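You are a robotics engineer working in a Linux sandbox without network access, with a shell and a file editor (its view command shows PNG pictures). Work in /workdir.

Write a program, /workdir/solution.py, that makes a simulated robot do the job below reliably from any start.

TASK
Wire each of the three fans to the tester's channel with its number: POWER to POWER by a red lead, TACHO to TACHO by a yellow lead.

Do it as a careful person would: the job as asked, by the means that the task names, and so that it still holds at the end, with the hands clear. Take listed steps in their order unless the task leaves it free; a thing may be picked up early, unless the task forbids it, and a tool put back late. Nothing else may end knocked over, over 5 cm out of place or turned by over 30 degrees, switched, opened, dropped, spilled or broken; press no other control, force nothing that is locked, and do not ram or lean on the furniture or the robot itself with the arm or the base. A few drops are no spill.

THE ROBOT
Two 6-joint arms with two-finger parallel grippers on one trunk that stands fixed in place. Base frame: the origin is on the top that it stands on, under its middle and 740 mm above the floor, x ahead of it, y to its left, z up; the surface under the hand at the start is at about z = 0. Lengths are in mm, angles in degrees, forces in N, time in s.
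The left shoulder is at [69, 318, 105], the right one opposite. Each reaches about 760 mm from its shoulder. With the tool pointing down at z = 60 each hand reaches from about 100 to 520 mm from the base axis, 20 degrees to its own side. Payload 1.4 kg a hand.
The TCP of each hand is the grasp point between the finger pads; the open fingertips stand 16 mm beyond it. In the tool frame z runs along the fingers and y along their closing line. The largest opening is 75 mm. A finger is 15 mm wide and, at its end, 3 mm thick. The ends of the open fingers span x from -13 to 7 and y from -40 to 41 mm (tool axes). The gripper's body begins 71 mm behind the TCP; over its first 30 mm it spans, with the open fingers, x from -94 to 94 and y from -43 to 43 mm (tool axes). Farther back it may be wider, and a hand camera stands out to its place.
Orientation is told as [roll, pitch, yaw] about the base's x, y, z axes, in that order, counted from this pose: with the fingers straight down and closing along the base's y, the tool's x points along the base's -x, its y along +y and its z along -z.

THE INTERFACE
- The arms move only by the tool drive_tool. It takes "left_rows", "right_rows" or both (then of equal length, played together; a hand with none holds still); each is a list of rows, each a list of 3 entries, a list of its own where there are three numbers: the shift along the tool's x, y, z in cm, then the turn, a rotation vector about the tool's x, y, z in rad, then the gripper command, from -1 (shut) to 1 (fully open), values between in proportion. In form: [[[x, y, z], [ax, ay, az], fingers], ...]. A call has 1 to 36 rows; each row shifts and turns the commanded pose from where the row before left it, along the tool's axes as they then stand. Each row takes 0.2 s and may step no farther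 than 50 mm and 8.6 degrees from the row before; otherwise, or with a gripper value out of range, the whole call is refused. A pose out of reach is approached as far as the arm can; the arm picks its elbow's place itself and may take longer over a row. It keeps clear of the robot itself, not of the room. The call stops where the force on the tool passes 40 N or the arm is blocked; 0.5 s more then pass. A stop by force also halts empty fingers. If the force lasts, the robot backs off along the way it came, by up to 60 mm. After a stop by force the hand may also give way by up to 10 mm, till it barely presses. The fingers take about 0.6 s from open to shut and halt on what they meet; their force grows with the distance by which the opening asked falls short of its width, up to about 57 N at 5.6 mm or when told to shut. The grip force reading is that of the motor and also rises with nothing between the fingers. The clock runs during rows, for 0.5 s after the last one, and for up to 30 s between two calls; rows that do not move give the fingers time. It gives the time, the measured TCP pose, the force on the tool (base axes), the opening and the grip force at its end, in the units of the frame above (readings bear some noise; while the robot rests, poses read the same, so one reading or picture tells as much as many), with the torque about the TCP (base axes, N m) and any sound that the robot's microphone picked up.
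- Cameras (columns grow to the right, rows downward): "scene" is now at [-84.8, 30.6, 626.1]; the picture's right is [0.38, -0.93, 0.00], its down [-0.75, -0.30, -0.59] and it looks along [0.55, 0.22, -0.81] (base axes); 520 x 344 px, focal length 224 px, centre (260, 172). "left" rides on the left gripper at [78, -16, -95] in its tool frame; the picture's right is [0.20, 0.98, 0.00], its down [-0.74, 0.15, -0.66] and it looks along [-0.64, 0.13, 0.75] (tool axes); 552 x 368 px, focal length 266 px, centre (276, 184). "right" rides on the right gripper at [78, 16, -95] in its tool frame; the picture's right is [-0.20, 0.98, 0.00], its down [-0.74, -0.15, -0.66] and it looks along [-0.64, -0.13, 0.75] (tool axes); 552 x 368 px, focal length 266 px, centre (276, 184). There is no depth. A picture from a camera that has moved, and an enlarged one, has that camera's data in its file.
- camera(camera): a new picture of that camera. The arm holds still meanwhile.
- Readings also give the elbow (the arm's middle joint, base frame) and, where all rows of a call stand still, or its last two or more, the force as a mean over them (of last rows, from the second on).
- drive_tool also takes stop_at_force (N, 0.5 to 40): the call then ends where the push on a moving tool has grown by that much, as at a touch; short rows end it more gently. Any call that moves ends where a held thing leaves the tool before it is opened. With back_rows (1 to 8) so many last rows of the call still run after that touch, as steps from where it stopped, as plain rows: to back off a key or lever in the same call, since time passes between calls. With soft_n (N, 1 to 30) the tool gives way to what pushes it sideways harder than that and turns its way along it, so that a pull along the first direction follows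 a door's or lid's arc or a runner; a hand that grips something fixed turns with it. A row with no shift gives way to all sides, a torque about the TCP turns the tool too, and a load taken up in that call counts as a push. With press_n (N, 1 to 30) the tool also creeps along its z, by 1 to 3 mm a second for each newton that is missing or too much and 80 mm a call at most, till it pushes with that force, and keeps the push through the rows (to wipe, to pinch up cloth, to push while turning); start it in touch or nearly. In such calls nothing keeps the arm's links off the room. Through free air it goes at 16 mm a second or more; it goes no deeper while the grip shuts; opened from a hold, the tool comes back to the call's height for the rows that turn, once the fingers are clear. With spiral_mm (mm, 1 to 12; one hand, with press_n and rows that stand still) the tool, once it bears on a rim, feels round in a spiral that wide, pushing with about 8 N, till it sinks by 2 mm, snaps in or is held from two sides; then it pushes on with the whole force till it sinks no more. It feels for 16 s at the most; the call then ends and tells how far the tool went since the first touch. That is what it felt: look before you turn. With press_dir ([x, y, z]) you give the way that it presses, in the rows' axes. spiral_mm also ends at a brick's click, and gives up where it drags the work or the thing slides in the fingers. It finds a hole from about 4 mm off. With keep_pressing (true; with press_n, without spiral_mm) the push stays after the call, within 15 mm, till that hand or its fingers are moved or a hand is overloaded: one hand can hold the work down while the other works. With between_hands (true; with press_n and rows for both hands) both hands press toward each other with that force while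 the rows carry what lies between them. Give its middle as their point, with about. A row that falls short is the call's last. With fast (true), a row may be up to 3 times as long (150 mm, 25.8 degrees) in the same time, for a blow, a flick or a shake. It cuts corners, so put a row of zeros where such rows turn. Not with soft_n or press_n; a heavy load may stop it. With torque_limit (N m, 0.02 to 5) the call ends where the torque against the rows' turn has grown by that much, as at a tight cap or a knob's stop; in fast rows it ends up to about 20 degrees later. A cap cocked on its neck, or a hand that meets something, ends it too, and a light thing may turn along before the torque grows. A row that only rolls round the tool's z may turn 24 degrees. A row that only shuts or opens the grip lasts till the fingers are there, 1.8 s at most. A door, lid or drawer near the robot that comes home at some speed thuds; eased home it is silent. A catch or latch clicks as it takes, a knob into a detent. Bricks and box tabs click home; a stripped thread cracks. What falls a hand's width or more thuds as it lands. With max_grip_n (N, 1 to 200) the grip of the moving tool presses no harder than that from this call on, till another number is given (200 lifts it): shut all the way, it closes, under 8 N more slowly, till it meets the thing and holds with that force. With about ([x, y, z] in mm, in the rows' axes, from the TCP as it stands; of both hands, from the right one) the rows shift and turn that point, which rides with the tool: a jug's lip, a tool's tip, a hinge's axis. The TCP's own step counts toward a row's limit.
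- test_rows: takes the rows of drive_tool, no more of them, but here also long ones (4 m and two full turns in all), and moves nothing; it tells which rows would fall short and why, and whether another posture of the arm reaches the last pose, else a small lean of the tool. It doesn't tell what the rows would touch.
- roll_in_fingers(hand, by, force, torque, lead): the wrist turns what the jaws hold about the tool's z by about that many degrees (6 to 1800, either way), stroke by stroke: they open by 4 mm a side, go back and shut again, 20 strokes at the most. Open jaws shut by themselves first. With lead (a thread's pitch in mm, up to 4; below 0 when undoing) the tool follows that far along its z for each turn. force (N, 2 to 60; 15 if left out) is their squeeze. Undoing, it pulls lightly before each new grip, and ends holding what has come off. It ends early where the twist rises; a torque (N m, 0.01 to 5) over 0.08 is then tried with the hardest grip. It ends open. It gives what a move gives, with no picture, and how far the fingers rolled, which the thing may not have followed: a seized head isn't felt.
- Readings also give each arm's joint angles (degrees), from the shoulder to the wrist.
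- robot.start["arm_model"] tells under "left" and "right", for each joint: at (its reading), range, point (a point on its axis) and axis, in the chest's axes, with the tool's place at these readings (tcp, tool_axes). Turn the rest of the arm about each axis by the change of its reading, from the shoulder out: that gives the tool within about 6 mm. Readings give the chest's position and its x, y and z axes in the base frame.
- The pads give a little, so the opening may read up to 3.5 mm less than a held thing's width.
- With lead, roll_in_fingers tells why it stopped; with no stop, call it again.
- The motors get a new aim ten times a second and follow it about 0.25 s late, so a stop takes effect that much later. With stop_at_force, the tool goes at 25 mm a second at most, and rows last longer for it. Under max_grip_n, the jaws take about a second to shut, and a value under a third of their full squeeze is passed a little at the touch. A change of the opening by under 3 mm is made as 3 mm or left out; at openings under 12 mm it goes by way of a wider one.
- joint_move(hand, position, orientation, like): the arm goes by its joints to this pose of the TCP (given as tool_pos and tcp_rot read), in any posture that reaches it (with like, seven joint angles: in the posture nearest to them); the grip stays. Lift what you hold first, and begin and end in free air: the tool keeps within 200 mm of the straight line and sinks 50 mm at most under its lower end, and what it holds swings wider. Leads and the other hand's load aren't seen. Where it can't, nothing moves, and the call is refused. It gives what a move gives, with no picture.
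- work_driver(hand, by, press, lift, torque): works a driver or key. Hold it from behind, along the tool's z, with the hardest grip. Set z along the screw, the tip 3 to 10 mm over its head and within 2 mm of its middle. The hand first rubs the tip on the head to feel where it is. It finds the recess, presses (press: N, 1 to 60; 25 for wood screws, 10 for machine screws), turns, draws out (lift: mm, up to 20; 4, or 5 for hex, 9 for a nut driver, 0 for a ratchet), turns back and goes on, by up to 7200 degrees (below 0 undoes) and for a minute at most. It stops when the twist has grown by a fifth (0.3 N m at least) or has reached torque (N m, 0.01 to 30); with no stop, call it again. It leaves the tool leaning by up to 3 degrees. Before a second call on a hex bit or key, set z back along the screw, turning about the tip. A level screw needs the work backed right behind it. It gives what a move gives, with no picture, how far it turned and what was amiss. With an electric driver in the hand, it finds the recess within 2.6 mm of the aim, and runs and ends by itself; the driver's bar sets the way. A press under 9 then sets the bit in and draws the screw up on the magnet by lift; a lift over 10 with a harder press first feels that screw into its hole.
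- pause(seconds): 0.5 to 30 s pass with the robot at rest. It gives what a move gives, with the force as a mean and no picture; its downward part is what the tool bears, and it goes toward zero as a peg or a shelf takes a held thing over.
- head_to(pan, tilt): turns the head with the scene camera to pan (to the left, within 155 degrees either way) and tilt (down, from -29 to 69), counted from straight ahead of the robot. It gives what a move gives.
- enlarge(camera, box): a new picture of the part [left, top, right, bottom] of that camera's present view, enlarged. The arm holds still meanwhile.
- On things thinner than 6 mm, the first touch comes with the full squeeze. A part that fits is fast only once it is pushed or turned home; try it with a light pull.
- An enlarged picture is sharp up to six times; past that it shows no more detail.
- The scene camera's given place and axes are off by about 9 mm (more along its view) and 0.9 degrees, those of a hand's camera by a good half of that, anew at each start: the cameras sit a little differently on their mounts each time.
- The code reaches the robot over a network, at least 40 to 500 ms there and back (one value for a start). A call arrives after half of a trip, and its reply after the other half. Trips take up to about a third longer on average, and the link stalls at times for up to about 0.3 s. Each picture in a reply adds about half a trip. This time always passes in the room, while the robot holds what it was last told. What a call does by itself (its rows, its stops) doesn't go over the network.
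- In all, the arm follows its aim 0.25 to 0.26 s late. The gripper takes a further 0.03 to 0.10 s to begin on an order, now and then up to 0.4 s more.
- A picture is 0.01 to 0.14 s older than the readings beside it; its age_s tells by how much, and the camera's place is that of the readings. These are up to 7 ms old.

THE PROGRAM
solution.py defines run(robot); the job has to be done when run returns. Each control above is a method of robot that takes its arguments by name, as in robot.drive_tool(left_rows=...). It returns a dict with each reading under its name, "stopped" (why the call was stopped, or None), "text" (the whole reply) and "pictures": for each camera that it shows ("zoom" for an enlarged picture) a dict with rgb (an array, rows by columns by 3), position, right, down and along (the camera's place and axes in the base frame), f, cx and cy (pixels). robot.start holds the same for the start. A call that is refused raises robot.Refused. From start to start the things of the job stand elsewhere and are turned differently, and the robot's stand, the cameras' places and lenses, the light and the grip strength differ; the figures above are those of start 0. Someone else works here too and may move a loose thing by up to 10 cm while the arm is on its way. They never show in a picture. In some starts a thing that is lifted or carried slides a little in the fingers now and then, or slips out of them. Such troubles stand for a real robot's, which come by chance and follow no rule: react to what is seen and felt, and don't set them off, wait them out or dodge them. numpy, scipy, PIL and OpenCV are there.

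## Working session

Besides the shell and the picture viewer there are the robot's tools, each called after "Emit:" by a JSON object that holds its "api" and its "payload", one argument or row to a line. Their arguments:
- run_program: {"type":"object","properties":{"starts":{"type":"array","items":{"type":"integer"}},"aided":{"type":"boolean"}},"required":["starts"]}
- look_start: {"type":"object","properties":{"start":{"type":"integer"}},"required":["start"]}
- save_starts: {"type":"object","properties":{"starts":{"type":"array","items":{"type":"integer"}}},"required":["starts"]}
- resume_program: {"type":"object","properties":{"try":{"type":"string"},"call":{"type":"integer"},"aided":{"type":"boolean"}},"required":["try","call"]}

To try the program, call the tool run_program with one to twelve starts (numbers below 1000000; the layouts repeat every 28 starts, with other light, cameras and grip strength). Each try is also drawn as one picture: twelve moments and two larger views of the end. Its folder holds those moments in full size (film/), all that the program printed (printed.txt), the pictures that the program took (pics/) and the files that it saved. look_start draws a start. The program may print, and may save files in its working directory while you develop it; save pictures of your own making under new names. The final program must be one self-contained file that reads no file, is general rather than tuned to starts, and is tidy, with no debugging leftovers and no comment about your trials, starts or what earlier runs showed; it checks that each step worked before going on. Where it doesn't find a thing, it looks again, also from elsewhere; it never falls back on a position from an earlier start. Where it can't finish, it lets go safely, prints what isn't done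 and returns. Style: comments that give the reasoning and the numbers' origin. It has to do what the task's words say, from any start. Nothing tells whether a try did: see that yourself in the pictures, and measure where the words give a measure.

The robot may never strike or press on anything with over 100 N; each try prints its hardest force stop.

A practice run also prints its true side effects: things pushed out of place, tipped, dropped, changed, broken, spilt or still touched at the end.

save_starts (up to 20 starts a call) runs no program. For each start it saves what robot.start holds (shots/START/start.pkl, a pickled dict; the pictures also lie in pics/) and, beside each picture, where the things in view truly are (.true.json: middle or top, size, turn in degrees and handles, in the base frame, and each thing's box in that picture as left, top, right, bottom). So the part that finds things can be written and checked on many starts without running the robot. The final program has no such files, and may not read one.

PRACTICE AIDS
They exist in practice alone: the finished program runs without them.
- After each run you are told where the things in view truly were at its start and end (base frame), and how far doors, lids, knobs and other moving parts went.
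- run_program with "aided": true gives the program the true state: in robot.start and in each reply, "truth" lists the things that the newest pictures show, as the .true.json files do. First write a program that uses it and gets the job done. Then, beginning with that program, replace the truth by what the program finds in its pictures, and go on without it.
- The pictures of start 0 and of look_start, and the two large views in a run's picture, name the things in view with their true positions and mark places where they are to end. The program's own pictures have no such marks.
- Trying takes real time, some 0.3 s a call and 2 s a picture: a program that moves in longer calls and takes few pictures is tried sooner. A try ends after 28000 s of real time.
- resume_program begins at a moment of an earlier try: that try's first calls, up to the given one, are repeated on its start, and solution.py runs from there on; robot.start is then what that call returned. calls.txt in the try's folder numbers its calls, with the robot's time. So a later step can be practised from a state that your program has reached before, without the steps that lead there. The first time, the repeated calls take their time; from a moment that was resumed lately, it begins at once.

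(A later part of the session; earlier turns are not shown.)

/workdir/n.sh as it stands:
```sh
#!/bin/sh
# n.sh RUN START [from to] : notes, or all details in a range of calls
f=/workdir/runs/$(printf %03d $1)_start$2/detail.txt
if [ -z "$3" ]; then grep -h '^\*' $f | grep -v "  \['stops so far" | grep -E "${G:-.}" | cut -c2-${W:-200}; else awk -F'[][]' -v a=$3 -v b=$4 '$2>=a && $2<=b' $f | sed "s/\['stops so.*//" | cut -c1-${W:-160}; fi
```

```bash
cd /workdir; W=200 ./n.sh 44 67 540 640 | head -150
```

```text
[540] doubt 0.99 y(41,-249,7)@50q0
*[540] survey 1 [y(33,-169,8)@95q95, y(10,-275,10)@-143q100]
[541] drive l t1146.5 [  18. -270.   61.] yaw 38 tilt -10 F[1.3, -2.3, 0.7] w39.9   
[542] relocate y(8,-275,10)@-143q100
*[542] grasp y(8,-275,10)@-143q100 yaw 37 tilt/lean [-9. -1.]
[543] drive l t1149.1 [  12. -270.   41.] yaw 37 tilt -9 F[1.2, -1.0, 1.0] w39.9   
[544] relocate y(6,-276,10)@-143q100
[545] drive l t1151.2 [  10. -273.   37.] yaw 36 tilt -9 F[1.1, 0.3, -0.9] w29.7   
[546] drive l t1152.5 [  10. -274.   37.] yaw 36 tilt -9 F[0.2, -0.6, -0.1] w29.7   
[547] drive l t1154.8 [   9. -275.   18.] yaw 36 tilt -10 F[1.8, -1.2, 4.0] w29.7   
[547] descended [ 0.1  1.9 -2.7  0.4  0.1  0. ]
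[548] drive l t1156.6 [   8. -273.   18.] yaw 37 tilt -10 F[5.1, -3.8, 3.9] w13.5 {'max_grip_n': 20}  
[549] drive l t1158.4 [   9. -274.   24.] yaw 37 tilt -10 F[0.4, 1.1, -1.0] w13.5   
[550] drive l t1160.5 [   9. -274.   50.] yaw 37 tilt -10 F[0.4, -0.1, -1.6] w13.5   
[551] hold [16.2  0.3 11.2] 83 0.84
*[551] draw out to [ -52. -322.    7.] -140 67
[552] drive l t1169.0 [ -11. -249.  333.] yaw -48 tilt 48 F[2.7, -3.3, 3.8] w13.5   
[553] drive l t1172.2 [ -14. -237.  365.] yaw -62 tilt 54 F[0.8, -0.1, -0.7] w13.5   
[554] drive l t1175.6 [-108. -309.  368.] yaw -78 tilt 55 F[0.3, 1.2, -1.4] w13.5   
[555] drive l t1181.0 [ -96. -299.  217.] yaw -76 tilt 44 F[0.6, -1.8, 1.3] w13.5   
[556] hold [15.2  0.3 12.7] 81 0.86
[557] drive l t1189.1 [  49. -141.   85.] yaw -1 tilt 38 F[-0.8, 0.1, -0.5] w13.5   
[558] orient True
[559] drive l t1192.2 [  46. -140.   54.] yaw 0 tilt 38 F[0.2, -0.1, 0.2] w13.5   
[560] drive l t1193.2 [  47. -140.   54.] yaw 1 tilt 38 F[3.0, -3.2, 1.6] w13.9 {'max_grip_n': 2}  
[561] drive l t1195.6 [  39. -140.   53.] yaw 0 tilt 39 F[2.8, -1.1, 0.3] w13.9   
[562] drive l t1197.8 [  31. -141.   58.] yaw 0 tilt 36 F[0.2, 0.6, -1.5] w13.9   
[563] drive l t1200.8 [  31. -143.   57.] yaw 0 tilt 15 F[-0.6, 0.5, 0.1] w13.9   
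[564] drive l t1204.0 [  32. -142.   52.] yaw -1 tilt -9 F[-0.7, 0.8, -0.2] w13.9   
[565] drive l t1205.5 [  32. -142.   52.] yaw -1 tilt -9 F[0.1, 0.5, 0.6] w13.2 {'max_grip_n': 60}  
[566] drive l t1210.1 [  52. -140.   93.] yaw -0 tilt 19 F[1.9, -1.9, 0.3] w13.2   
[567] hold [-3.4  0.1 29.1] 19 0.99
*[567] push y -140.0 p0 81 tilt -10 [2. 3. 1.] [12. -2. -4.] -> [-3.  0. 29.] 19
[568] drive l t1211.8 [  52. -140.   93.] yaw -0 tilt 19 F[1.2, -1.6, 0.9] w13.2 {'max_grip_n': 60}  
[569] drive l t1215.6 [ 127. -169.  115.] yaw 30 tilt 19 F[-1.6, 2.2, -2.1] w13.2   
[570] orient True
[571] drive l t1218.4 [ 129. -167.  103.] yaw 30 tilt 19 F[-1.2, 0.6, -1.1] w13.2   
[572] hold [-3.4  0.1 29.1] 19 0.96
[573] orient True
[574] drive l t1221.4 [ 130. -167.   89.] yaw 30 tilt 19 F[-0.3, -0.8, -0.2] w13.2   
[575] orient True
[576] drive l t1223.6 [ 128. -169.   90.] yaw 30 tilt 18 F[-1.0, -0.2, 2.6] w13.2   
[577] orient True
[578] drive l t1225.5 [ 129. -168.   90.] yaw 30 tilt 18 F[2.0, -1.9, 2.2] w13.2   
[579] orient True
[580] drive l t1227.6 [ 129. -167.   89.] yaw 31 tilt 19 F[1.8, -2.0, 6.6] w13.2   
[581] orient True
[581] set in [-0.2 -0.6  4.8]
[582] drive l t1229.9 [ 128. -168.   90.] yaw 30 tilt 19 F[-1.3, 1.6, 6.7] w13.2   
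[583] orient True
[583] set in [-0.4 -0.8  5.1]
[584] drive l t1232.3 [ 129. -168.   90.] yaw 30 tilt 19 F[-0.8, -2.1, 8.9] w13.2   
[585] orient True
[585] set in [1.6 0.4 2.9]
[586] drive l t1249.8 [ 130. -167.   86.] yaw 31 tilt 21 F[0.9, -2.2, 13.0] w13.2 {'press_n': 25, 'spiral_mm': 4}  ['the left tool went since the first touch=[0.8, 0.2, -0.8]']
*[587] drive l t1250.7 [ 131. -167.   90.] yaw 31 tilt 22 F[0.1, -0.8, 1.2] w13.2 {'stop_at_force': 0.5} stopped in row 1 (left hand): the force on the tool changed by as much as was asked; the comman
[588] orient True
*[588] insert ('fan', 3, 'yellow') yaw 30 tip [1.6 0.4 2.9] 0.4 0 -> [4.8 1.1 2.6] False
[589] drive l t1254.6 [ 131. -166.  118.] yaw 31 tilt 22 F[-1.4, 2.0, -1.4] w13.2   
[591] hold [-3.1  0.1 28.7] 19 0.99
[592] drive l t1256.8 [ 131. -166.  119.] yaw 31 tilt 22 F[-0.8, 1.8, -1.7] w13.2 {'max_grip_n': 60}  
[593] joint l t1257.8 [ 131. -166.  123.] yaw 31 tilt 22 F[-5.2, 4.3, -2.8] w13.2 {'hand': 'left', 'position': [406.11473048846875, 14.536501289295911, 130.53562826121257], 'orientation': [-7.20000000
[594] drive l t1259.7 [ 129. -168.  116.] yaw 30 tilt 19 F[-2.5, 1.6, -0.9] w13.2   
[595] orient True
[596] drive l t1262.2 [ 129. -166.   99.] yaw 30 tilt 18 F[0.5, -1.6, 0.8] w13.2   
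[597] hold [-3.3  0.1 28.9] 18 0.94
[598] orient True
[599] drive l t1265.0 [ 129. -167.   90.] yaw 30 tilt 18 F[1.4, -2.0, 0.9] w13.2   
[600] orient True
[601] drive l t1267.3 [ 129. -167.   90.] yaw 31 tilt 18 F[-7.2, 6.1, -3.4] w13.2   
[602] orient True
[603] drive l t1269.2 [ 130. -167.   90.] yaw 31 tilt 19 F[-1.8, 1.8, -0.2] w13.2   
[604] orient True
[605] drive l t1271.1 [ 130. -168.   90.] yaw 30 tilt 18 F[-2.5, 1.7, 0.1] w13.2   
[606] orient True
[607] drive l t1273.0 [ 129. -168.   91.] yaw 30 tilt 18 F[2.8, -3.0, 4.8] w13.2   
[608] orient True
[609] drive l t1275.0 [ 130. -167.   90.] yaw 30 tilt 19 F[2.1, -1.7, 5.2] w13.2   
[610] drive l t1276.5 [ 130. -167.   89.] yaw 31 tilt 19 F[0.2, -1.8, 6.6] w13.2   
[611] orient True
[611] set in [ 0.2 -0.4  5. ]
[612] drive l t1278.9 [ 129. -167.   89.] yaw 30 tilt 19 F[-4.3, 2.8, 6.0] w13.2   
[613] orient True
[613] set in [-0.8 -1.   6. ]
[614] drive l t1281.2 [ 128. -168.   91.] yaw 30 tilt 18 F[-3.3, 0.3, 11.9] w13.2   
[615] orient True
[615] set in [-0.1 -0.7  5.3]
[616] drive l t1298.7 [ 129. -170.   90.] yaw 31 tilt 20 F[-2.9, 3.1, 9.0] w13.2 {'press_n': 25, 'spiral_mm': 4}  ['the left tool went since the first touch=[0.7, 0.3, -0.5]']
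*[617] drive l t1299.9 [ 128. -169.   92.] yaw 31 tilt 21 F[-5.2, 7.2, -2.4] w13.2 {'stop_at_force': 0.5} stopped in row 2 (left hand): the force on the tool changed by as much as was asked; the comma
[618] orient True
*[618] insert ('fan', 3, 'yellow') yaw 30 tip [-0.1 -0.7  5.3] 0.1 0 -> [3.7 0.7 3.4] False
[619] drive l t1303.8 [ 133. -166.  121.] yaw 32 tilt 21 F[-1.9, 2.3, -0.8] w13.2   
[621] hold [-3.1  0.1 28.7] 19 0.98
*[621] draw out to [  -3. -366.    7.] -125 121
[622] joint l t1306.0 [ 132. -165.  121.] yaw 32 tilt 21 F[3.2, -3.3, 0.2] w13.2 {'hand': 'left', 'position': [405.16037241569813, 13.720596540389614, 129.57978524846334], 'orientation': [-7.299999999
[623] drive l t1314.0 [ 101. -241.  365.] yaw -47 tilt 64 F[-3.4, 4.7, -9.0] w13.2   
[624] drive l t1315.2 [ 101. -242.  366.] yaw -47 tilt 64 F[-0.3, 0.2, -1.9] w13.2   
[625] drive l t1319.8 [ -53. -366.  368.] yaw -71 tilt 64 F[-0.2, 2.9, -2.5] w13.2   
[626] drive l t1324.8 [ -45. -351.  221.] yaw -69 tilt 45 F[0.0, -1.4, 0.9] w13.2   
[627] hold [-4.1  0.3 30.1] 19 0.98
[628] drive l t1332.3 [  50. -141.   98.] yaw -1 tilt 20 F[0.4, -2.3, -0.2] w13.2   
[629] drive l t1333.3 [  50. -141.   98.] yaw -1 tilt 20 F[0.8, -0.2, 0.5] w13.2 {'max_grip_n': 60}  
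[630] drive l t1337.2 [ 128. -149.  116.] yaw 30 tilt 19 F[-1.5, 1.0, -1.4] w13.2   
[631] orient True
[632] drive l t1339.8 [ 128. -147.  102.] yaw 30 tilt 19 F[0.9, -0.7, 1.0] w13.2   
[633] hold [-3.2  0.1 28.8] 18 1.0
[634] orient True
[635] drive l t1342.7 [ 130. -147.   91.] yaw 31 tilt 19 F[0.9, -0.8, 0.7] w13.2   
[636] orient True
[637] drive l t1344.8 [ 130. -147.   87.] yaw 31 tilt 18 F[-2.3, 1.2, -1.1] w13.2   
[638] orient True
[639] drive l t1348.3 [ 130. -174.   88.] yaw 30 tilt 19 F[-1.7, 2.5, -0.7] w13.2   
[640] orient True
```

```bash
cd /workdir/dev; cat p0_head.py p4_skills.py
```

```text
"""Wires three fans to a run-in tester: POWER to POWER by a red lead, TACHO to TACHO by a yellow one.

Lead by lead, from the middle channel outward, so that no wired cord lies across a later jack:
  1. Find the lead with the hand's camera, and pick one plug up by the rear of its body.
  2. Lift the whole lead, so that its other end comes down on open mat.
  3. A plug picked off the mat lies across the fingers: swing it in line with them against the tester's wall.
  4. Push it into the fan's jack till it snaps. Then the same with the other end and the tester's jack.
At the end the plugs are inspected from the side, and one that stands proud is pulled and plugged anew.

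The arms' readings are millimetres and degrees off, while a pin has to meet its hole within a millimetre or two.
So all fine moves are steered by the hand's camera: it gets its own place from the coloured discs round the jacks,
and the place of the held plug from that plug's outline.

Lengths are in mm, angles in degrees, forces in N. Planners compare their options by costs, whose weights only rank
them: a few points for each millimetre of missing clearance, or degree of missing joint travel.
"""
import collections
import contextlib
import functools
import itertools
import re

import cv2
import numpy as np
from scipy.spatial.transform import Rotation

X, Y, Z = np.eye(3)


# ---------------------------------------------------------------------------------------------------------------------
# The equipment (dimensions measured in pictures of it)
# ---------------------------------------------------------------------------------------------------------------------

# The tester and the fans' stand are screwed down as one "station". Its frame, in which all is planned: the origin is on
# the mat under the middle of the tester's jacks, x points to the fans, y to the left. Both rows are numbered 1 to 3
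# from the left, with POWER left of TACHO; each jack faces up, in a disc of its lead's colour.
PANEL_Z, PLATE_Z = 45.0, 5.0
DISC_RADIUS = 12.55
JACKS = {(row, channel, colour): np.array([x, (2 - channel) * pitch + offset, PANEL_Z])
         for row, x, pitch in (("tester", 0.0, 100.0), ("fan", 140.0, 135.0))
         for channel in (1, 2, 3)
         for colour, offset in (("red", 26.0), ("yellow", -26.0))}
# Boxes, by two corners: the tester, the stand's plate, the row of fans, and the three blocks with the fans' jacks.
STATION_BOXES = np.array([[[-43, -155, 0], [27, 155, PANEL_Z]], [[97, -206, 0], [282, 206, PLATE_Z]],
                          [[222, -200, 0], [282, 200, 140]]]
                         + [[[103, y - 50, 0], [164, y + 50, PANEL_Z]] for y in (-135, 0, 135)], float)
# The back of the bench and its far right corner, where bins and other things stand: kept clear of, and not searched.
BENCH_BOXES = np.array([[[545, -900, 0], [700, 900, 300]], [[345, -700, 0], [545, -345, 80]]], float)

# A plug is a rounded square body with a pin in front and a black, tapered strain relief behind. Its frame has the
# origin where the pin leaves the body, and z along the pin.
BODY_LENGTH, BODY_WIDTH, BODY_ROUNDING = 28.0, 14.0, 3.1
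MIDDLE = -Z * BODY_LENGTH / 2
RELIEF_LENGTH, RELIEF_RADII = 10.0, (4.4, 2.6)
CORD_RADIUS = 2.2
PIN = {"red": 10.0, "yellow": 14.0}

# In the tool frame. The fingers taper to a point, which lies a little to the camera's side of the tool's axis.
FINGERTIP = np.array([4.0, 0.0, 15.5])


def name_of(jack):
    row, channel, colour = jack
    return f"{'POWER' if colour == 'red' else 'TACHO'} of {'fan' if row == 'fan' else 'channel'} {channel}"


# ---------------------------------------------------------------------------------------------------------------------
# Geometry
# ---------------------------------------------------------------------------------------------------------------------

def unit(v):
    v = np.asarray(v, float)
    return v / np.linalg.norm(v, axis=-1, keepdims=True)


def turn(vector):
    """The matrix of a rotation vector."""
    return cv2.Rodrigues(np.radians(np.asarray(vector, float)))[0]


def turn_of(matrix):
    return np.degrees(Rotation.from_matrix(matrix).as_rotvec())


def heading(v):
    return float(np.degrees(np.arctan2(v[1], v[0])))


def wrap(angle):
    return (angle + 180) % 360 - 180


class Pose:
    """A place p with axes R. Called with points of its own frame, it gives them in the outer one."""

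    def __init__(self, p, R):
        self.p, self.R = np.array(p, float), R

    def __matmul__(self, other):
        return Pose(self.p + self.R @ other.p, self.R @ other.R)

    def __call__(self, points):
        return np.asarray(points, float) @ self.R.T + self.p

    def inverse(self):
        return Pose(-self.R.T @ self.p, self.R.T)

    def shifted(self, shift):
        return Pose(self.p + shift, self.R)

    def nudged(self, d):
        """Shifted by d[:3] and turned by d[3:], both in the outer frame; offset_to gives such a d."""
        return Pose(self.p + d[:3], turn(d[3:]) @ self.R)

    def offset_to(self, other):
        return np.r_[other.p - self.p, turn_of(other.R @ self.R.T)]


# ---------------------------------------------------------------------------------------------------------------------
# Picking up
# ---------------------------------------------------------------------------------------------------------------------

# The pads' very ends go on the rear third of the body. The plug then swings about that point when its front is pushed,
# and once it is in line with the fingers, these end 13 mm above the pin, clear of the panel.
GRIP_ON_PLUG = np.array([0.0, 0.0, -20.0])
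GRIP_ON_TOOL = np.array([-3.0, 0.0, 9.0])
PICK_OPENING = 30.0  # 8 mm to spare on each side, yet narrow enough to pass between a lead's two plugs
FINGER_ENDS = np.array([[x, side * (PICK_OPENING / 2 + 1.5), z]
                        for x, z in ((4, 16), (-3, 13), (-11, 9)) for side in (-1, 1)])
PLUG_ALONE = 14.8  # a body reads 13 to 14 mm; more is a grip on its corners, or on a cord as well
UPRIGHT = 38  # the greatest pitch at which the wrist can still set a held plug upright over a jack


def body_distance(points):
    """From a plug's body, in its frame."""
    half = np.array([BODY_WIDTH, BODY_WIDTH, BODY_LENGTH]) / 2
    return np.linalg.norm(np.maximum(np.abs(points - MIDDLE) - half, 0), axis=-1)


def nominal_hold(pitch):
    axes = turn(Y * pitch)
    return Pose(GRIP_ON_TOOL - axes @ GRIP_ON_PLUG, axes)


def hover(plug, axes, height):
    """Short of the grip, midway between straight up and back along the fingers."""
    return Pose(plug.pose(GRIP_ON_PLUG) - axes @ GRIP_ON_TOOL + height * unit(Z - axes[:, 2]), axes)


def grasp_pose(plug, axes, neighbours):
    """The pose for the grip, how far it was raised to stay off the ground, and the fingers' distance from other plugs.

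    It goes up to 4 mm deeper where the ground allows, and off centre where a neighbour is in a finger's way.
    """
    pose = Pose(plug.pose(GRIP_ON_PLUG) - axes @ GRIP_ON_TOOL, axes)
    near = [plug] + [other for other in neighbours if np.linalg.norm(other.p - plug.p) < 50]

    def room(shift):
        ends = pose(FINGER_ENDS + shift * Y)
        return min(6, *(body_distance(other.pose.inverse()(ends)).min() for other in near)) - abs(shift) / 20

    shift = max((0, 3, -3, 6, -6, 8.5, -8.5), key=room)
    sunk = max(support(end) - end[2] for end in pose(FINGER_ENDS + shift * Y))
    return pose.shifted(axes[:, 1] * shift + Z * max(sunk, -4)), sunk, room(shift)


def plan_grasp(arm, plug, neighbours, keep=None):
    """The cost and the tool's axes of the best grip; of similar ones, that nearest to the axes keep.

    Best is a grip that can go straight to a jack. Next, one with the pin to the camera's side, which can be stood up at
    the wall. Any other only serves to lay the plug down better. The pads should meet the body's faces squarely.
    """
    options = []
    for pitch in (25, 35, 48, 62, 70, 80, 90, 100, 115, -35, -48, -62, -70, -80, -90, -100, -110, -120, -130):
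        for roll, skew in itertools.product(range(0, 360, 10), (0, 12, -12, 24, -24)):
            axes = plug.pose.R @ turn(Z * roll) @ turn(X * skew) @ turn(-Y * pitch)
            lean = abs((roll + 45) % 90 - 45)
            work = 0 if 0 < pitch < UPRIGHT else 15 if 0 < pitch <= 100 else 75
            cost = work + skew ** 2 / 20 + lean ** 2 / 12 + max(abs(pitch) - 62, 0) ** 2 / 50
            # Within 45 degrees of the vertical; within 31 to the side where the gripper's body would meet the mat.
            if axes[2, 2] < -0.7 and axes[2, 0] < 0.52:
                options.append((cost + (0 if keep is None else np.linalg.norm(axes - keep) * 10), axes))
    best = (np.inf, None)
    for cost, axes in sorted(options, key=lambda option: option[0]):
        if cost > best[0]:
            break
        pose, sunk, beside = grasp_pose(plug, axes, neighbours)
        q = arm.joints_for(pose)
        travel = min(slack(q), slack(arm.joints_for(hover(plug, axes, 30))))
        if travel < 3 or sunk > 7:
            continue
        room = arm.room(q, PICK_OPENING)
        if room.solid > 0:
            cost += 3 * max(10 - travel, 0) + 5 * max(8 - room.solid, 0) + 5 * max(2 - beside, 0)
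            cost += max(-room.cords, 0) / 1.5 + 4 * max(50 - q[2], 0)  # the last for an arm that is nearly stretched
            best = min(best, (cost, axes), key=lambda option: option[0])
    return best


def relocate(arm, plug, neighbours):
    """The plug and its neighbours as they are seen now, from close by; someone may have moved them meanwhile."""
    view = arm.look(plug.p, 130)
    blank_jacks(view, arm.rig.seated)
    hide_fingers(view, arm.here, arm.opening, 1.5)
    spots = [Plug(colour, pose, score) for colour in PIN for score, pose in spot_plugs(view, colour, plug.p[2])]
    off = {spot: np.linalg.norm(spot.p - plug.p) + 15 * np.linalg.norm(spot.axis - plug.axis) for spot in spots}
    near = sorted((spot for spot in spots if spot.colour == plug.colour and off[spot] < 40), key=off.get)
    for spot in near[:1] + [plug]:
        found = Plug(plug.colour, *fit_any_way(view, plug.colour, spot.pose))
        detail("relocate", found)
        if found.quality > 0.55:
            seen = [Plug(other.colour, other.pose.shifted(found.p - spot.p), other.quality) for other in spots
                    if other.quality > 1.1 and np.linalg.norm(other.p - spot.p) > 11]
            known = [Plug(other.colour, other.pose.shifted(found.p - plug.p), other.quality) for other in neighbours]
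            return found, seen + [old for old in known if all(np.linalg.norm(old.p - new.p) > 11 for new in seen)]
    raise Trouble(f"the {plug.colour} plug isn't where it was seen")


def measure_hold(arm, colour, pitch_sigma):
    """Check that the plug is still in the fingers, and see how it sits now. Returns whether it could be made out."""
    if not arm.holds(9):
        raise Trouble(f"the {colour} plug has left the fingers")
    view = arm.look(arm.here(arm.held(MIDDLE)), 75)
    view.pose = arm.mount
    hide_fingers(view, Pose(0 * Z, np.eye(3)), 13, 0.9)
    hide_other_colour(view, colour, view.scale(FINGERTIP))
    hold, quality = held_plug(view, colour, arm.held, pitch_sigma)
    if pitch_sigma > 5 or quality < 0.75:  # it may have swung about the pads by more than a fit can follow
        pivot = arm.held(GRIP_ON_PLUG)
        for by in (15, -12, 35, 60, 85):
            axes = turn(Y * by) @ arm.held.R
            fit = held_plug(view, colour, Pose(pivot - axes @ GRIP_ON_PLUG, axes), max(pitch_sigma, 8))
            hold, quality = max((hold, quality), fit, key=lambda fit: fit[1])
    detail("hold", hold.p.round(1), round(pitch_of(hold)), round(quality, 2))
    if quality > 0.72:
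        arm.held = hold
    return quality > 0.72


def find_hold(arm, colour):
    """Measure a hold that may have changed a lot; where a cord is in the way, look again from higher up."""
    for _ in range(3):
        if measure_hold(arm, colour, 15):
            return
        arm.go(arm.target.shifted([-15, 0, 20]), step=12)
    raise Trouble(f"lost sight of the {colour} plug in the fingers")


def pick(arm, plug, neighbours):
    """Close in on the plug, looking afresh at each stop, and lift it by 45 mm."""
    arm.opening, axes = PICK_OPENING + 10, None  # wider while looking, so that the fingers don't cover the plug
    for _ in range(3):
        last, axes = axes, plan_grasp(arm, plug, neighbours, axes)[1]
        if axes is None:
            raise Trouble(f"no way to grip the {plug.colour} plug")
        if last is not None and np.linalg.norm(turn_of(axes @ last.T)) < 25:
            break
        arm.travel(hover(plug, axes, 45))
        plug, neighbours = relocate(arm, plug, neighbours)
    note("grasp", plug, "yaw", round(heading(-axes[:, 0])), "tilt/lean", np.degrees(np.arcsin(axes[2, :2] * [-1, 1])).round())
    close = hover(plug, axes, 22)
    if arm.room(arm.joints_for(close)).things < 8:  # beside a wall: narrow at once, and straight from above
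        arm.opening, close = PICK_OPENING, grasp_pose(plug, axes, neighbours)[0].shifted(22 * Z)
    arm.correct(close, step=8)
    arm.opening = PICK_OPENING
    direction = heading(plug.axis)
    plug, neighbours = relocate(arm, plug, neighbours)
    axes = turn(Z * np.clip(wrap(heading(plug.axis) - direction), -10, 10)) @ axes
    goal = grasp_pose(plug, axes, neighbours)[0]
    for height in (20, 17, -3):  # twice just above the body, to get in line; then down till the fingertips touch
        arm.correct(goal.shifted(height * Z), step=8)
    detail("descended", arm.here.offset_to(goal).round(1))
    arm.grip(0, force=20)
    arm.go(arm.target.shifted(15 * Z), step=8)
    if not 11 < arm.reading("width") < PLUG_ALONE:
        arm.grip(PICK_OPENING)
        raise Trouble(f"missed the {plug.colour} plug")
    arm.held = nominal_hold(pitch_of(Pose(0 * Z, axes.T @ plug.pose.R)))
    arm.go(arm.target.shifted(30 * Z), step=12)
    measure_hold(arm, plug.colour, 2)


# ---------------------------------------------------------------------------------------------------------------------
# Keeping the leads in order. A side is 1 for the left of the station and -1 for its right.
# ---------------------------------------------------------------------------------------------------------------------

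# A cord is about 380 mm long. With one end in a jack it arches up first, which leaves this much to reach over the mat.
TETHER = 240
FOOTPRINT = patch(range(-36, 16, 3), range(-15, 16, 3))  # of a plug with a finger on each side


def unfitness(arm, place, direction, neighbours):
    """How bad a place on the mat is for a plug that is to be picked up again: for the arm, and for the other leads."""
    postures = {tilt: arm.joints_for(Pose(place + 3 * Z, tool_axes(direction + 180, tilt))) for tilt in (-15, 5)}
    leads = [other.p - np.outer([-10, 20, 50, 80, 110, 140], other.axis) for other in neighbours]
    crowding = sum(max(60 - np.linalg.norm(lead - place, axis=1).min(), 0) for lead in leads)
< truncated lines 297-334 >
...n, 290), 220), 0.4)


def cord_pose(point, axes):
    """With the pads' ends round that point of a cord, and the lowest corner of the fingers on the mat."""
    pose = Pose(point - axes @ [1, 0, 14], axes)
    return pose.shifted(-Z * pose(FINGER_ENDS * [1, 0.2, 1])[:, 2].min())


def plan_tow(arm, ends):
    """A lead whose plugs are hard to get at is fetched by its cord. Returns the cost, the point and the tool's axes."""
    options = []
    attitudes = list(itertools.product(range(-45, 46, 15), range(-20, 41, 10), range(-20, 21, 10), (0, 180)))
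    for plug, behind in itertools.product(ends, (35, 60, 85, 110)):  # that far, the stiff cord still runs straight
        point = plug.pose(-Z * (BODY_LENGTH + RELIEF_LENGTH + behind)) * [1, 1, 0] + CORD_RADIUS * Z
        for skew, tilt, lean, sense in attitudes:
            axes = turn(Z * (heading(plug.axis) + sense + skew)) @ turn(X * lean) @ tool_axes(0, tilt)
            options.append((behind / 10 + skew ** 2 / 100 + lean ** 2 / 20 + (tilt + 20) ** 2 / 200, point, axes))
    best = (np.inf, None, None)
    for cost, point, axes in sorted(options, key=lambda option: option[0]):
        if cost > best[0]:
            break
        q = arm.joints_for(cord_pose(point, axes))
        travel = min(slack(q), slack(arm.joints_for(cord_pose(point, axes).shifted(30 * Z))))
        if travel > 3 and support(point) == 0:
            room = arm.room(q, PICK_OPENING)
            if room.solid > 3:
                cost += 3 * max(15 - travel, 0) + 3 * max(18 - room.solid, 0) + max(-room.cords, 0) / 1.5
                best = min(best, (cost, point, axes), key=lambda option: option[0])
    return best


def take_cord(arm, colour, point, axes):
    """Close in on the nearest middle of a cord, looking afresh at each stop, and lift it."""
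    arm.opening = PICK_OPENING + 10
    arm.travel(cord_pose(point, axes).shifted(35 * Z))
    for height in (15, 12, -7):  # below zero, so that the soft arm surely has its fingertips on the mat
        view = arm.look(point, 130)
        depth = cv2.distanceTransform(view.mask[colour].astype(np.uint8), cv2.DIST_L2, 3) / view.scale(point)
        ridge = (depth > 0.6 * CORD_RADIUS) & (cv2.dilate(depth, np.ones((31, 31))) < 4)  # no plug's body nearby
        middles = view.on_plane(np.argwhere(ridge)[:, ::-1], CORD_RADIUS)
        off = np.linalg.norm(middles - point, axis=1)
        if off.min(initial=np.inf) > 30:
            raise Trouble(f"the {colour} cord isn't where it was expected")
        point = middles[np.linalg.norm(middles - middles[off.argmin()], axis=1) < 4].mean(0)
        arm.opening = PICK_OPENING
        arm.correct(cord_pose(point, axes).shifted(height * Z), step=8)
    arm.correct(cord_pose(point, axes).shifted(-5 * Z), step=8)
    arm.grip(0, force=30)
    arm.go(arm.target.shifted(45 * Z), step=12)
    note("cord", point.round(), "yaw", round(heading(-axes[:, 0])), "tilt/lean", np.degrees(np.arcsin(axes[2, :2] * [-1, 1])).round(), arm.reading("width"))
    if not 1 < arm.reading("width") < 12:
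        raise Trouble(f"missed the {colour} cord")


def put_down(arm, side):
    """Let go of a cord, low over the open mat beside the tester."""
    place = np.array([30, side * 225, 45])
    arm.travel(Pose(place, tool_axes(heading(place - arm.base))), 0.5)
    arm.grip(PICK_OPENING)
    arm.go(arm.target.shifted(60 * Z))


def lay_down(arm, colour, side, anchor, neighbours):
    """Put the held plug on the open mat, turned for a good grip. anchor is the jack of its other end, if it has one."""
    pitch = pitch_of(arm.held)
    tilt = np.clip(pitch - 90 * np.sign(pitch), -28, 35)  # the plug as level as the hand's body allows
    corners = np.vstack([arm.held(BODY_SHAPE), arm.held([Z * PIN[colour]]), [FINGERTIP]])
    lowest = (corners @ tool_axes(0, tilt).T)[:, 2].min()
    options = []
    for place in plane_grid((-40, 215), (141, 306), BODY_WIDTH / 2, 30).reshape(-1, 3) * [1, side, 1]:
        stretch = 0 if anchor is None else max(np.linalg.norm((place - anchor)[:2]) - TETHER + 20, 0)
        outward = side * 120 if anchor is None else heading(place - anchor)
        for direction in range(0, 360, 15):
            axes = tool_axes(direction + 180 * (pitch > 0), tilt)
            pose = Pose(np.r_[(place - axes @ arm.held(MIDDLE))[:2], 2 - lowest], axes)
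            q = arm.joints_for(pose)
            if slack(q) > 2 and arm.room(q, PICK_OPENING).solid > 10:
                bend = abs(wrap(direction - outward))  # an anchored cord that is bent far springs its plug back
                cost = (3 * stretch + bend / 5 + (anchor is not None) * max(bend - 60, 0) + 4 * max(8 - slack(q), 0)
                        + abs(abs(place[1]) - 275) / 5 + abs(place[0] - 20) / 10
                        + unfitness(arm, place, direction, neighbours))
                options.append([cost, pose, lying(place, direction)])
    if not options:
        raise Trouble("no place to lay the plug")
    for _ in range(3):  # look before letting go: on a cord, the plug would lie askew and be gripped together with it
        chosen = min(options, key=lambda option: option[0])
        _, pose, laid = chosen
        note("lay", Plug(colour, laid, 0), "pitch", round(pitch), "cost", round(chosen[0]))
        arm.travel(pose.shifted(45 * Z), 0.6)
        view = arm.look()
        hide_fingers(view, arm.here, BODY_WIDTH, 3)
        held = (arm.here @ arm.held)(np.vstack([BODY_SHAPE, RELIEF_SHAPE]))
        view.hidden |= silhouette(view, held, 3 * view.scale(arm.here.p))
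        clutter = (view.mask["red"] | view.mask["yellow"]) & ~view.hidden
        for option in options:
            option[0] += 300 * sample(clutter, view.project(option[2](FOOTPRINT))).mean()
        if chosen[0] < min(option[0] for option in options) + 15:
            break
    arm.correct(pose, step=8)
    arm.grip(PICK_OPENING)
    arm.held = None
    arm.go(arm.target.shifted(50 * Z), step=12)
    return Plug(colour, laid, 0.0)


# ---------------------------------------------------------------------------------------------------------------------
# Standing a plug up, and plugging it in
# ---------------------------------------------------------------------------------------------------------------------

WALL_X = STATION_BOXES[0, 1, 0]  # the tester's wall that faces the fans
BESIDE_PLUG = 26.0  # an opening that frees a seated plug and leaves its neighbour, 48 mm away, untouched
PUSH = 25  # toward the firm end of the 6 to 30 N that a push fit takes, and well short of the arm's stop at 40


def at(point, place, tilt):
    """The hand's pose, facing the fans, that brings this point of the tool to that place."""
    return Pose(place - tool_axes(0, tilt) @ point, tool_axes(0, tilt))


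def wall_site(arm, side):
    """The outermost place at the wall where the hand fits between the seated plugs."""
    def room(site):
        return min(arm.room(arm.joints_for(at(FINGERTIP, site + [12, 0, 45], 30)), BODY_WIDTH).solid, 3)

    return max((np.array([WALL_X, side * y, 0]) for y in (140, 100, 50, 0)), key=room)


def stand_up(arm, colour, side):
    """Swing the held plug in line with the fingers.

    Its pin is set against the wall at half height. With the grip eased, the fingertips move up to the wall's top edge,
    and the hand tilts back till the wall lies along the plug. The tester is screwed down, and a light push is enough.
    """
    pitch, tip, site = pitch_of(arm.held), arm.held(Z * PIN[colour]), wall_site(arm, side)
    first, last = np.clip(pitch - 35, 15, 38), np.clip(-4 - 0.4 * (pitch - 62), -10, -4)  # the hand's tilts
    while slack(arm.joints_for(at(FINGERTIP, site + [-25, 0, 40], last))) < 3 and last < 10:
        last += 2
    start = at(tip, site + [5, 0, 22], first)
    # Come in along the lane, so that the cord trails behind; but from above where wired cords may cross the lane.
    if abs(site[1]) > 120 and abs(arm.here.p[1]) > 155 and arm.here.p[2] < 150:
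        arm.travel(start.shifted([5, side * 90, 35]), 0.6)
    arm.travel(start.shifted([5, 0, 35]), 0.6)
    arm.orient()
    if arm.here(tip)[0] < WALL_X + 6:
        arm.correct(start.shifted([5, 0, 35]), step=8)
    arm.correct(start, step=8)
    arm.grip(0, force=2)
    if pitch - first > 42:  # a pin that is nearly level would rise over the wall before it touched
        arm.correct(start.shifted([-11, 0, 3]), step=4)
    for tilt, gap in ((first - 4, 9), ((first + last) / 2, 4), (last, 0)):
        goal = at(FINGERTIP, site + [gap, 0, 41], tilt)
        for _ in range(5):
            arm.correct(goal.shifted(-3 * X), step=4)
            short, lag = arm.here.offset_to(goal), arm.target.offset_to(arm.here)
            # The soft arm pushes by how far it lags its aim; 42 mm keeps that under some 20 N.
            if (short[0] > -2 - gap / 3 and abs(short[2]) < 4 + gap) or lag[0] > 42:
                break
    arm.grip(0, force=60)
    arm.go(arm.here.shifted(8 * X), Pose(arm.here.p + [22, 0, 45], tool_axes(0, 20)), step=8)
    arm.held = Pose([-1, 0, 29], turn(Y * 25))  # what this should leave, as a first guess for the fit
    find_hold(arm, colour)
    note("push y", site[1], "p0", round(pitch), "tilt", round(last), short[[0, 2, 4]].round(0), lag[[0, 2, 4]].round(0), "->", arm.held.p.round(0), round(pitch_of(arm.held)))


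def insertion_pose(arm, jack, yaw, gap):
    """With the held plug upright, and its pin's tip that far above the jack."""
    return Pose(JACKS[jack] + Z * (PIN[jack[2]] + gap), tool_axes(yaw)) @ arm.held.inverse()


def plan_insertion(arm, jack):
    """The hand's best yaw (the pins are round), or None if the plug can't be pushed home as it is held.

    At a fan's jack the camera is over the lane, where the cords wired before arch up to its height. Turned outward by
    30 degrees it passes some 50 mm beside them, and can't get hooked under one.
    """
    best, liked = (-np.inf, None), -30 * np.sign(JACKS[jack][1]) * (jack[0] == "fan")
    for yaw in range(-90, 91, 10):
        home, above = (arm.joints_for(insertion_pose(arm, jack, yaw, gap)) for gap in (-PIN[jack[2]], 20))
        travel, room = min(slack(home), slack(above)), arm.room(home, BODY_WIDTH)
        if travel > 2 and room.solid > -0.5:
            best = max(best, (min(travel, 12) + min(room.solid, 14) - abs(yaw - liked) / 12, yaw))
    stands_out = arm.held.inverse()(FINGERTIP)[2] < 0  # or the fingertips would meet the panel first
    upright = 0 < pitch_of(arm.held) < UPRIGHT + 4
    return best[1] if stands_out and upright and arm.reading("width") < PLUG_ALONE else None


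def press(arm, poses, **options):
    """Push along the held plug through these poses. Returns whether it snapped in."""
    snaps, along = arm.rig.snaps, arm.held.R[:, 2].tolist()
    if arm.drive(poses, press_n=PUSH, press_dir=along, **options):
        # The arm is still sprung. A stop by force relaxes it, and sets the commanded pose to the measured one.
        arm.drive([arm.aim.shifted(arm.aim.R @ along * depth) for depth in range(1, 7)], stop_at_force=0.5)
    arm.aim = arm.read
    arm.orient(12)
    return arm.rig.snaps > snaps


def rock(arm, colour):
    """Push on while leaning the plug round its pin's tip by a few degrees, which frees one that is canted."""
    tip = Pose(arm.held(Z * PIN[colour]), arm.held.R)
    circle = [[3 * np.sin(a), 3 * np.cos(a)] for a in np.linspace(0, 2 * np.pi, 19)]
    leans = [[0, a] for a in (0, 0, 0, 1, 2, 3, 4, 4)] + circle + [[0, 2]] * 2
    note("rocking")
    return press(arm, [arm.aim @ tip @ Pose(0 * Z, turn([*lean, 0])) @ tip.inverse() for lean in leans])


def insert(arm, jack, yaw, sidestep):
    """One go at pushing the held plug home. Returns whether it has snapped in.

    With a sidestep, the pin comes in low from that side, to sweep away a cord that may be lying across the jack.
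    """
    colour = jack[2]

    def pin():
        return (arm.here @ arm.held)(Z * PIN[colour]) - JACKS[jack]

    def above(gap, aside=0):
        return insertion_pose(arm, jack, yaw, gap).shifted(aside * Y)

    arm.grip(0, force=60)
    arm.travel(above(30, sidestep), 0.6)
    arm.orient()
    arm.correct(above(16, sidestep))
    measure_hold(arm, colour, 3)
    if sidestep:
        for gap, aside in ((3, sidestep), (1.5, sidestep), (1.5, -sidestep / 2)):
            arm.orient(12)
            arm.correct(above(gap, aside))
    # Look and correct till the pin is over the hole, as closely as the joints' friction allows; then set it in.
    for gap in (2.5 if sidestep else 5, 2.5, 2.5, 2.5, 2.5, 2.5):
        arm.orient(12)
        lean = np.degrees(np.linalg.norm((arm.here @ arm.held).R[:2, 2]))
        if np.linalg.norm(pin()[:2]) < 0.8 and lean < 1.5 and pin()[2] < 4.5:
            break
        arm.correct(above(gap))
    for _ in range(3):
        arm.correct(above(-2.5))
        arm.orient(12)
        detail("set in", pin().round(1))
        if pin()[2] < 0.5 and np.linalg.norm(pin()[:2]) < 1.2:
            break
    note("insert", jack, "yaw", yaw, "tip", pin().round(1), round(lean, 1), 0, "->", end="")
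    home = press(arm, [arm.aim] * 10, spiral_mm=4)
    note(pin().round(1), home, start="")
    in_hole = np.linalg.norm(pin()[:2]) < 2 - min(pin()[2], 0) / 2
    if home or (in_hole and rock(arm, colour)):
        release(arm, jack, yaw)
        if not home:  # it went in hard, so something may be caught under it
            verify(arm, [jack])
        return True
    arm.go(arm.here.shifted(35 * Z), step=5)
    return False


def way_out(arm, pose):
    """Two stops on the way up from a seated plug: backward, out from under its cord, as far as the robot allows."""
    back = unit(pose.R[:, 0] * [1, 1, 0])
    ways = [(pose.shifted(12 * share * back + 25 * Z), pose.shifted(45 * share * back + 70 * Z))
            for share in (1, 0.5, 0)]
    return max(ways, key=lambda way: min(12, *(arm.room(arm.joints_for(stop)).robot for stop in way)))


def release(arm, jack, yaw):
    arm.held = None
    arm.rig.seated[jack] = yaw
    arm.grip(BESIDE_PLUG)
    arm.go(*way_out(arm, arm.target), step=12)


def unplug(arm, jack):
    """Take a plug out of its jack by its body, with the grip with which it went in."""
    rig, hold = arm.rig, nominal_hold(20)
    goal = Pose(JACKS[jack] + Z * (rig.proud.get(jack, 0) + 1), tool_axes(rig.seated[jack])) @ hold.inverse()
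    arm.opening = BESIDE_PLUG
    near, far = way_out(arm, goal)
    arm.travel(far)
    for pose in (near, goal, goal):
        arm.orient()
        arm.correct(pose, step=8)
    arm.grip(0, force=60)
    if not arm.holds(11):
        arm.grip(BESIDE_PLUG)
        arm.go(near, far, step=12)
        raise Trouble(f"missed the plug in {name_of(jack)}")
    del rig.seated[jack]
    rig.proud.pop(jack, None)
    arm.held, pops = hold, rig.pops
    arm.go(arm.target.shifted(45 * Z), step=4)
    rig.pops = max(pops, rig.pops - 1)  # this one was meant
    note("unplugged", jack, arm.reading("width"))
```

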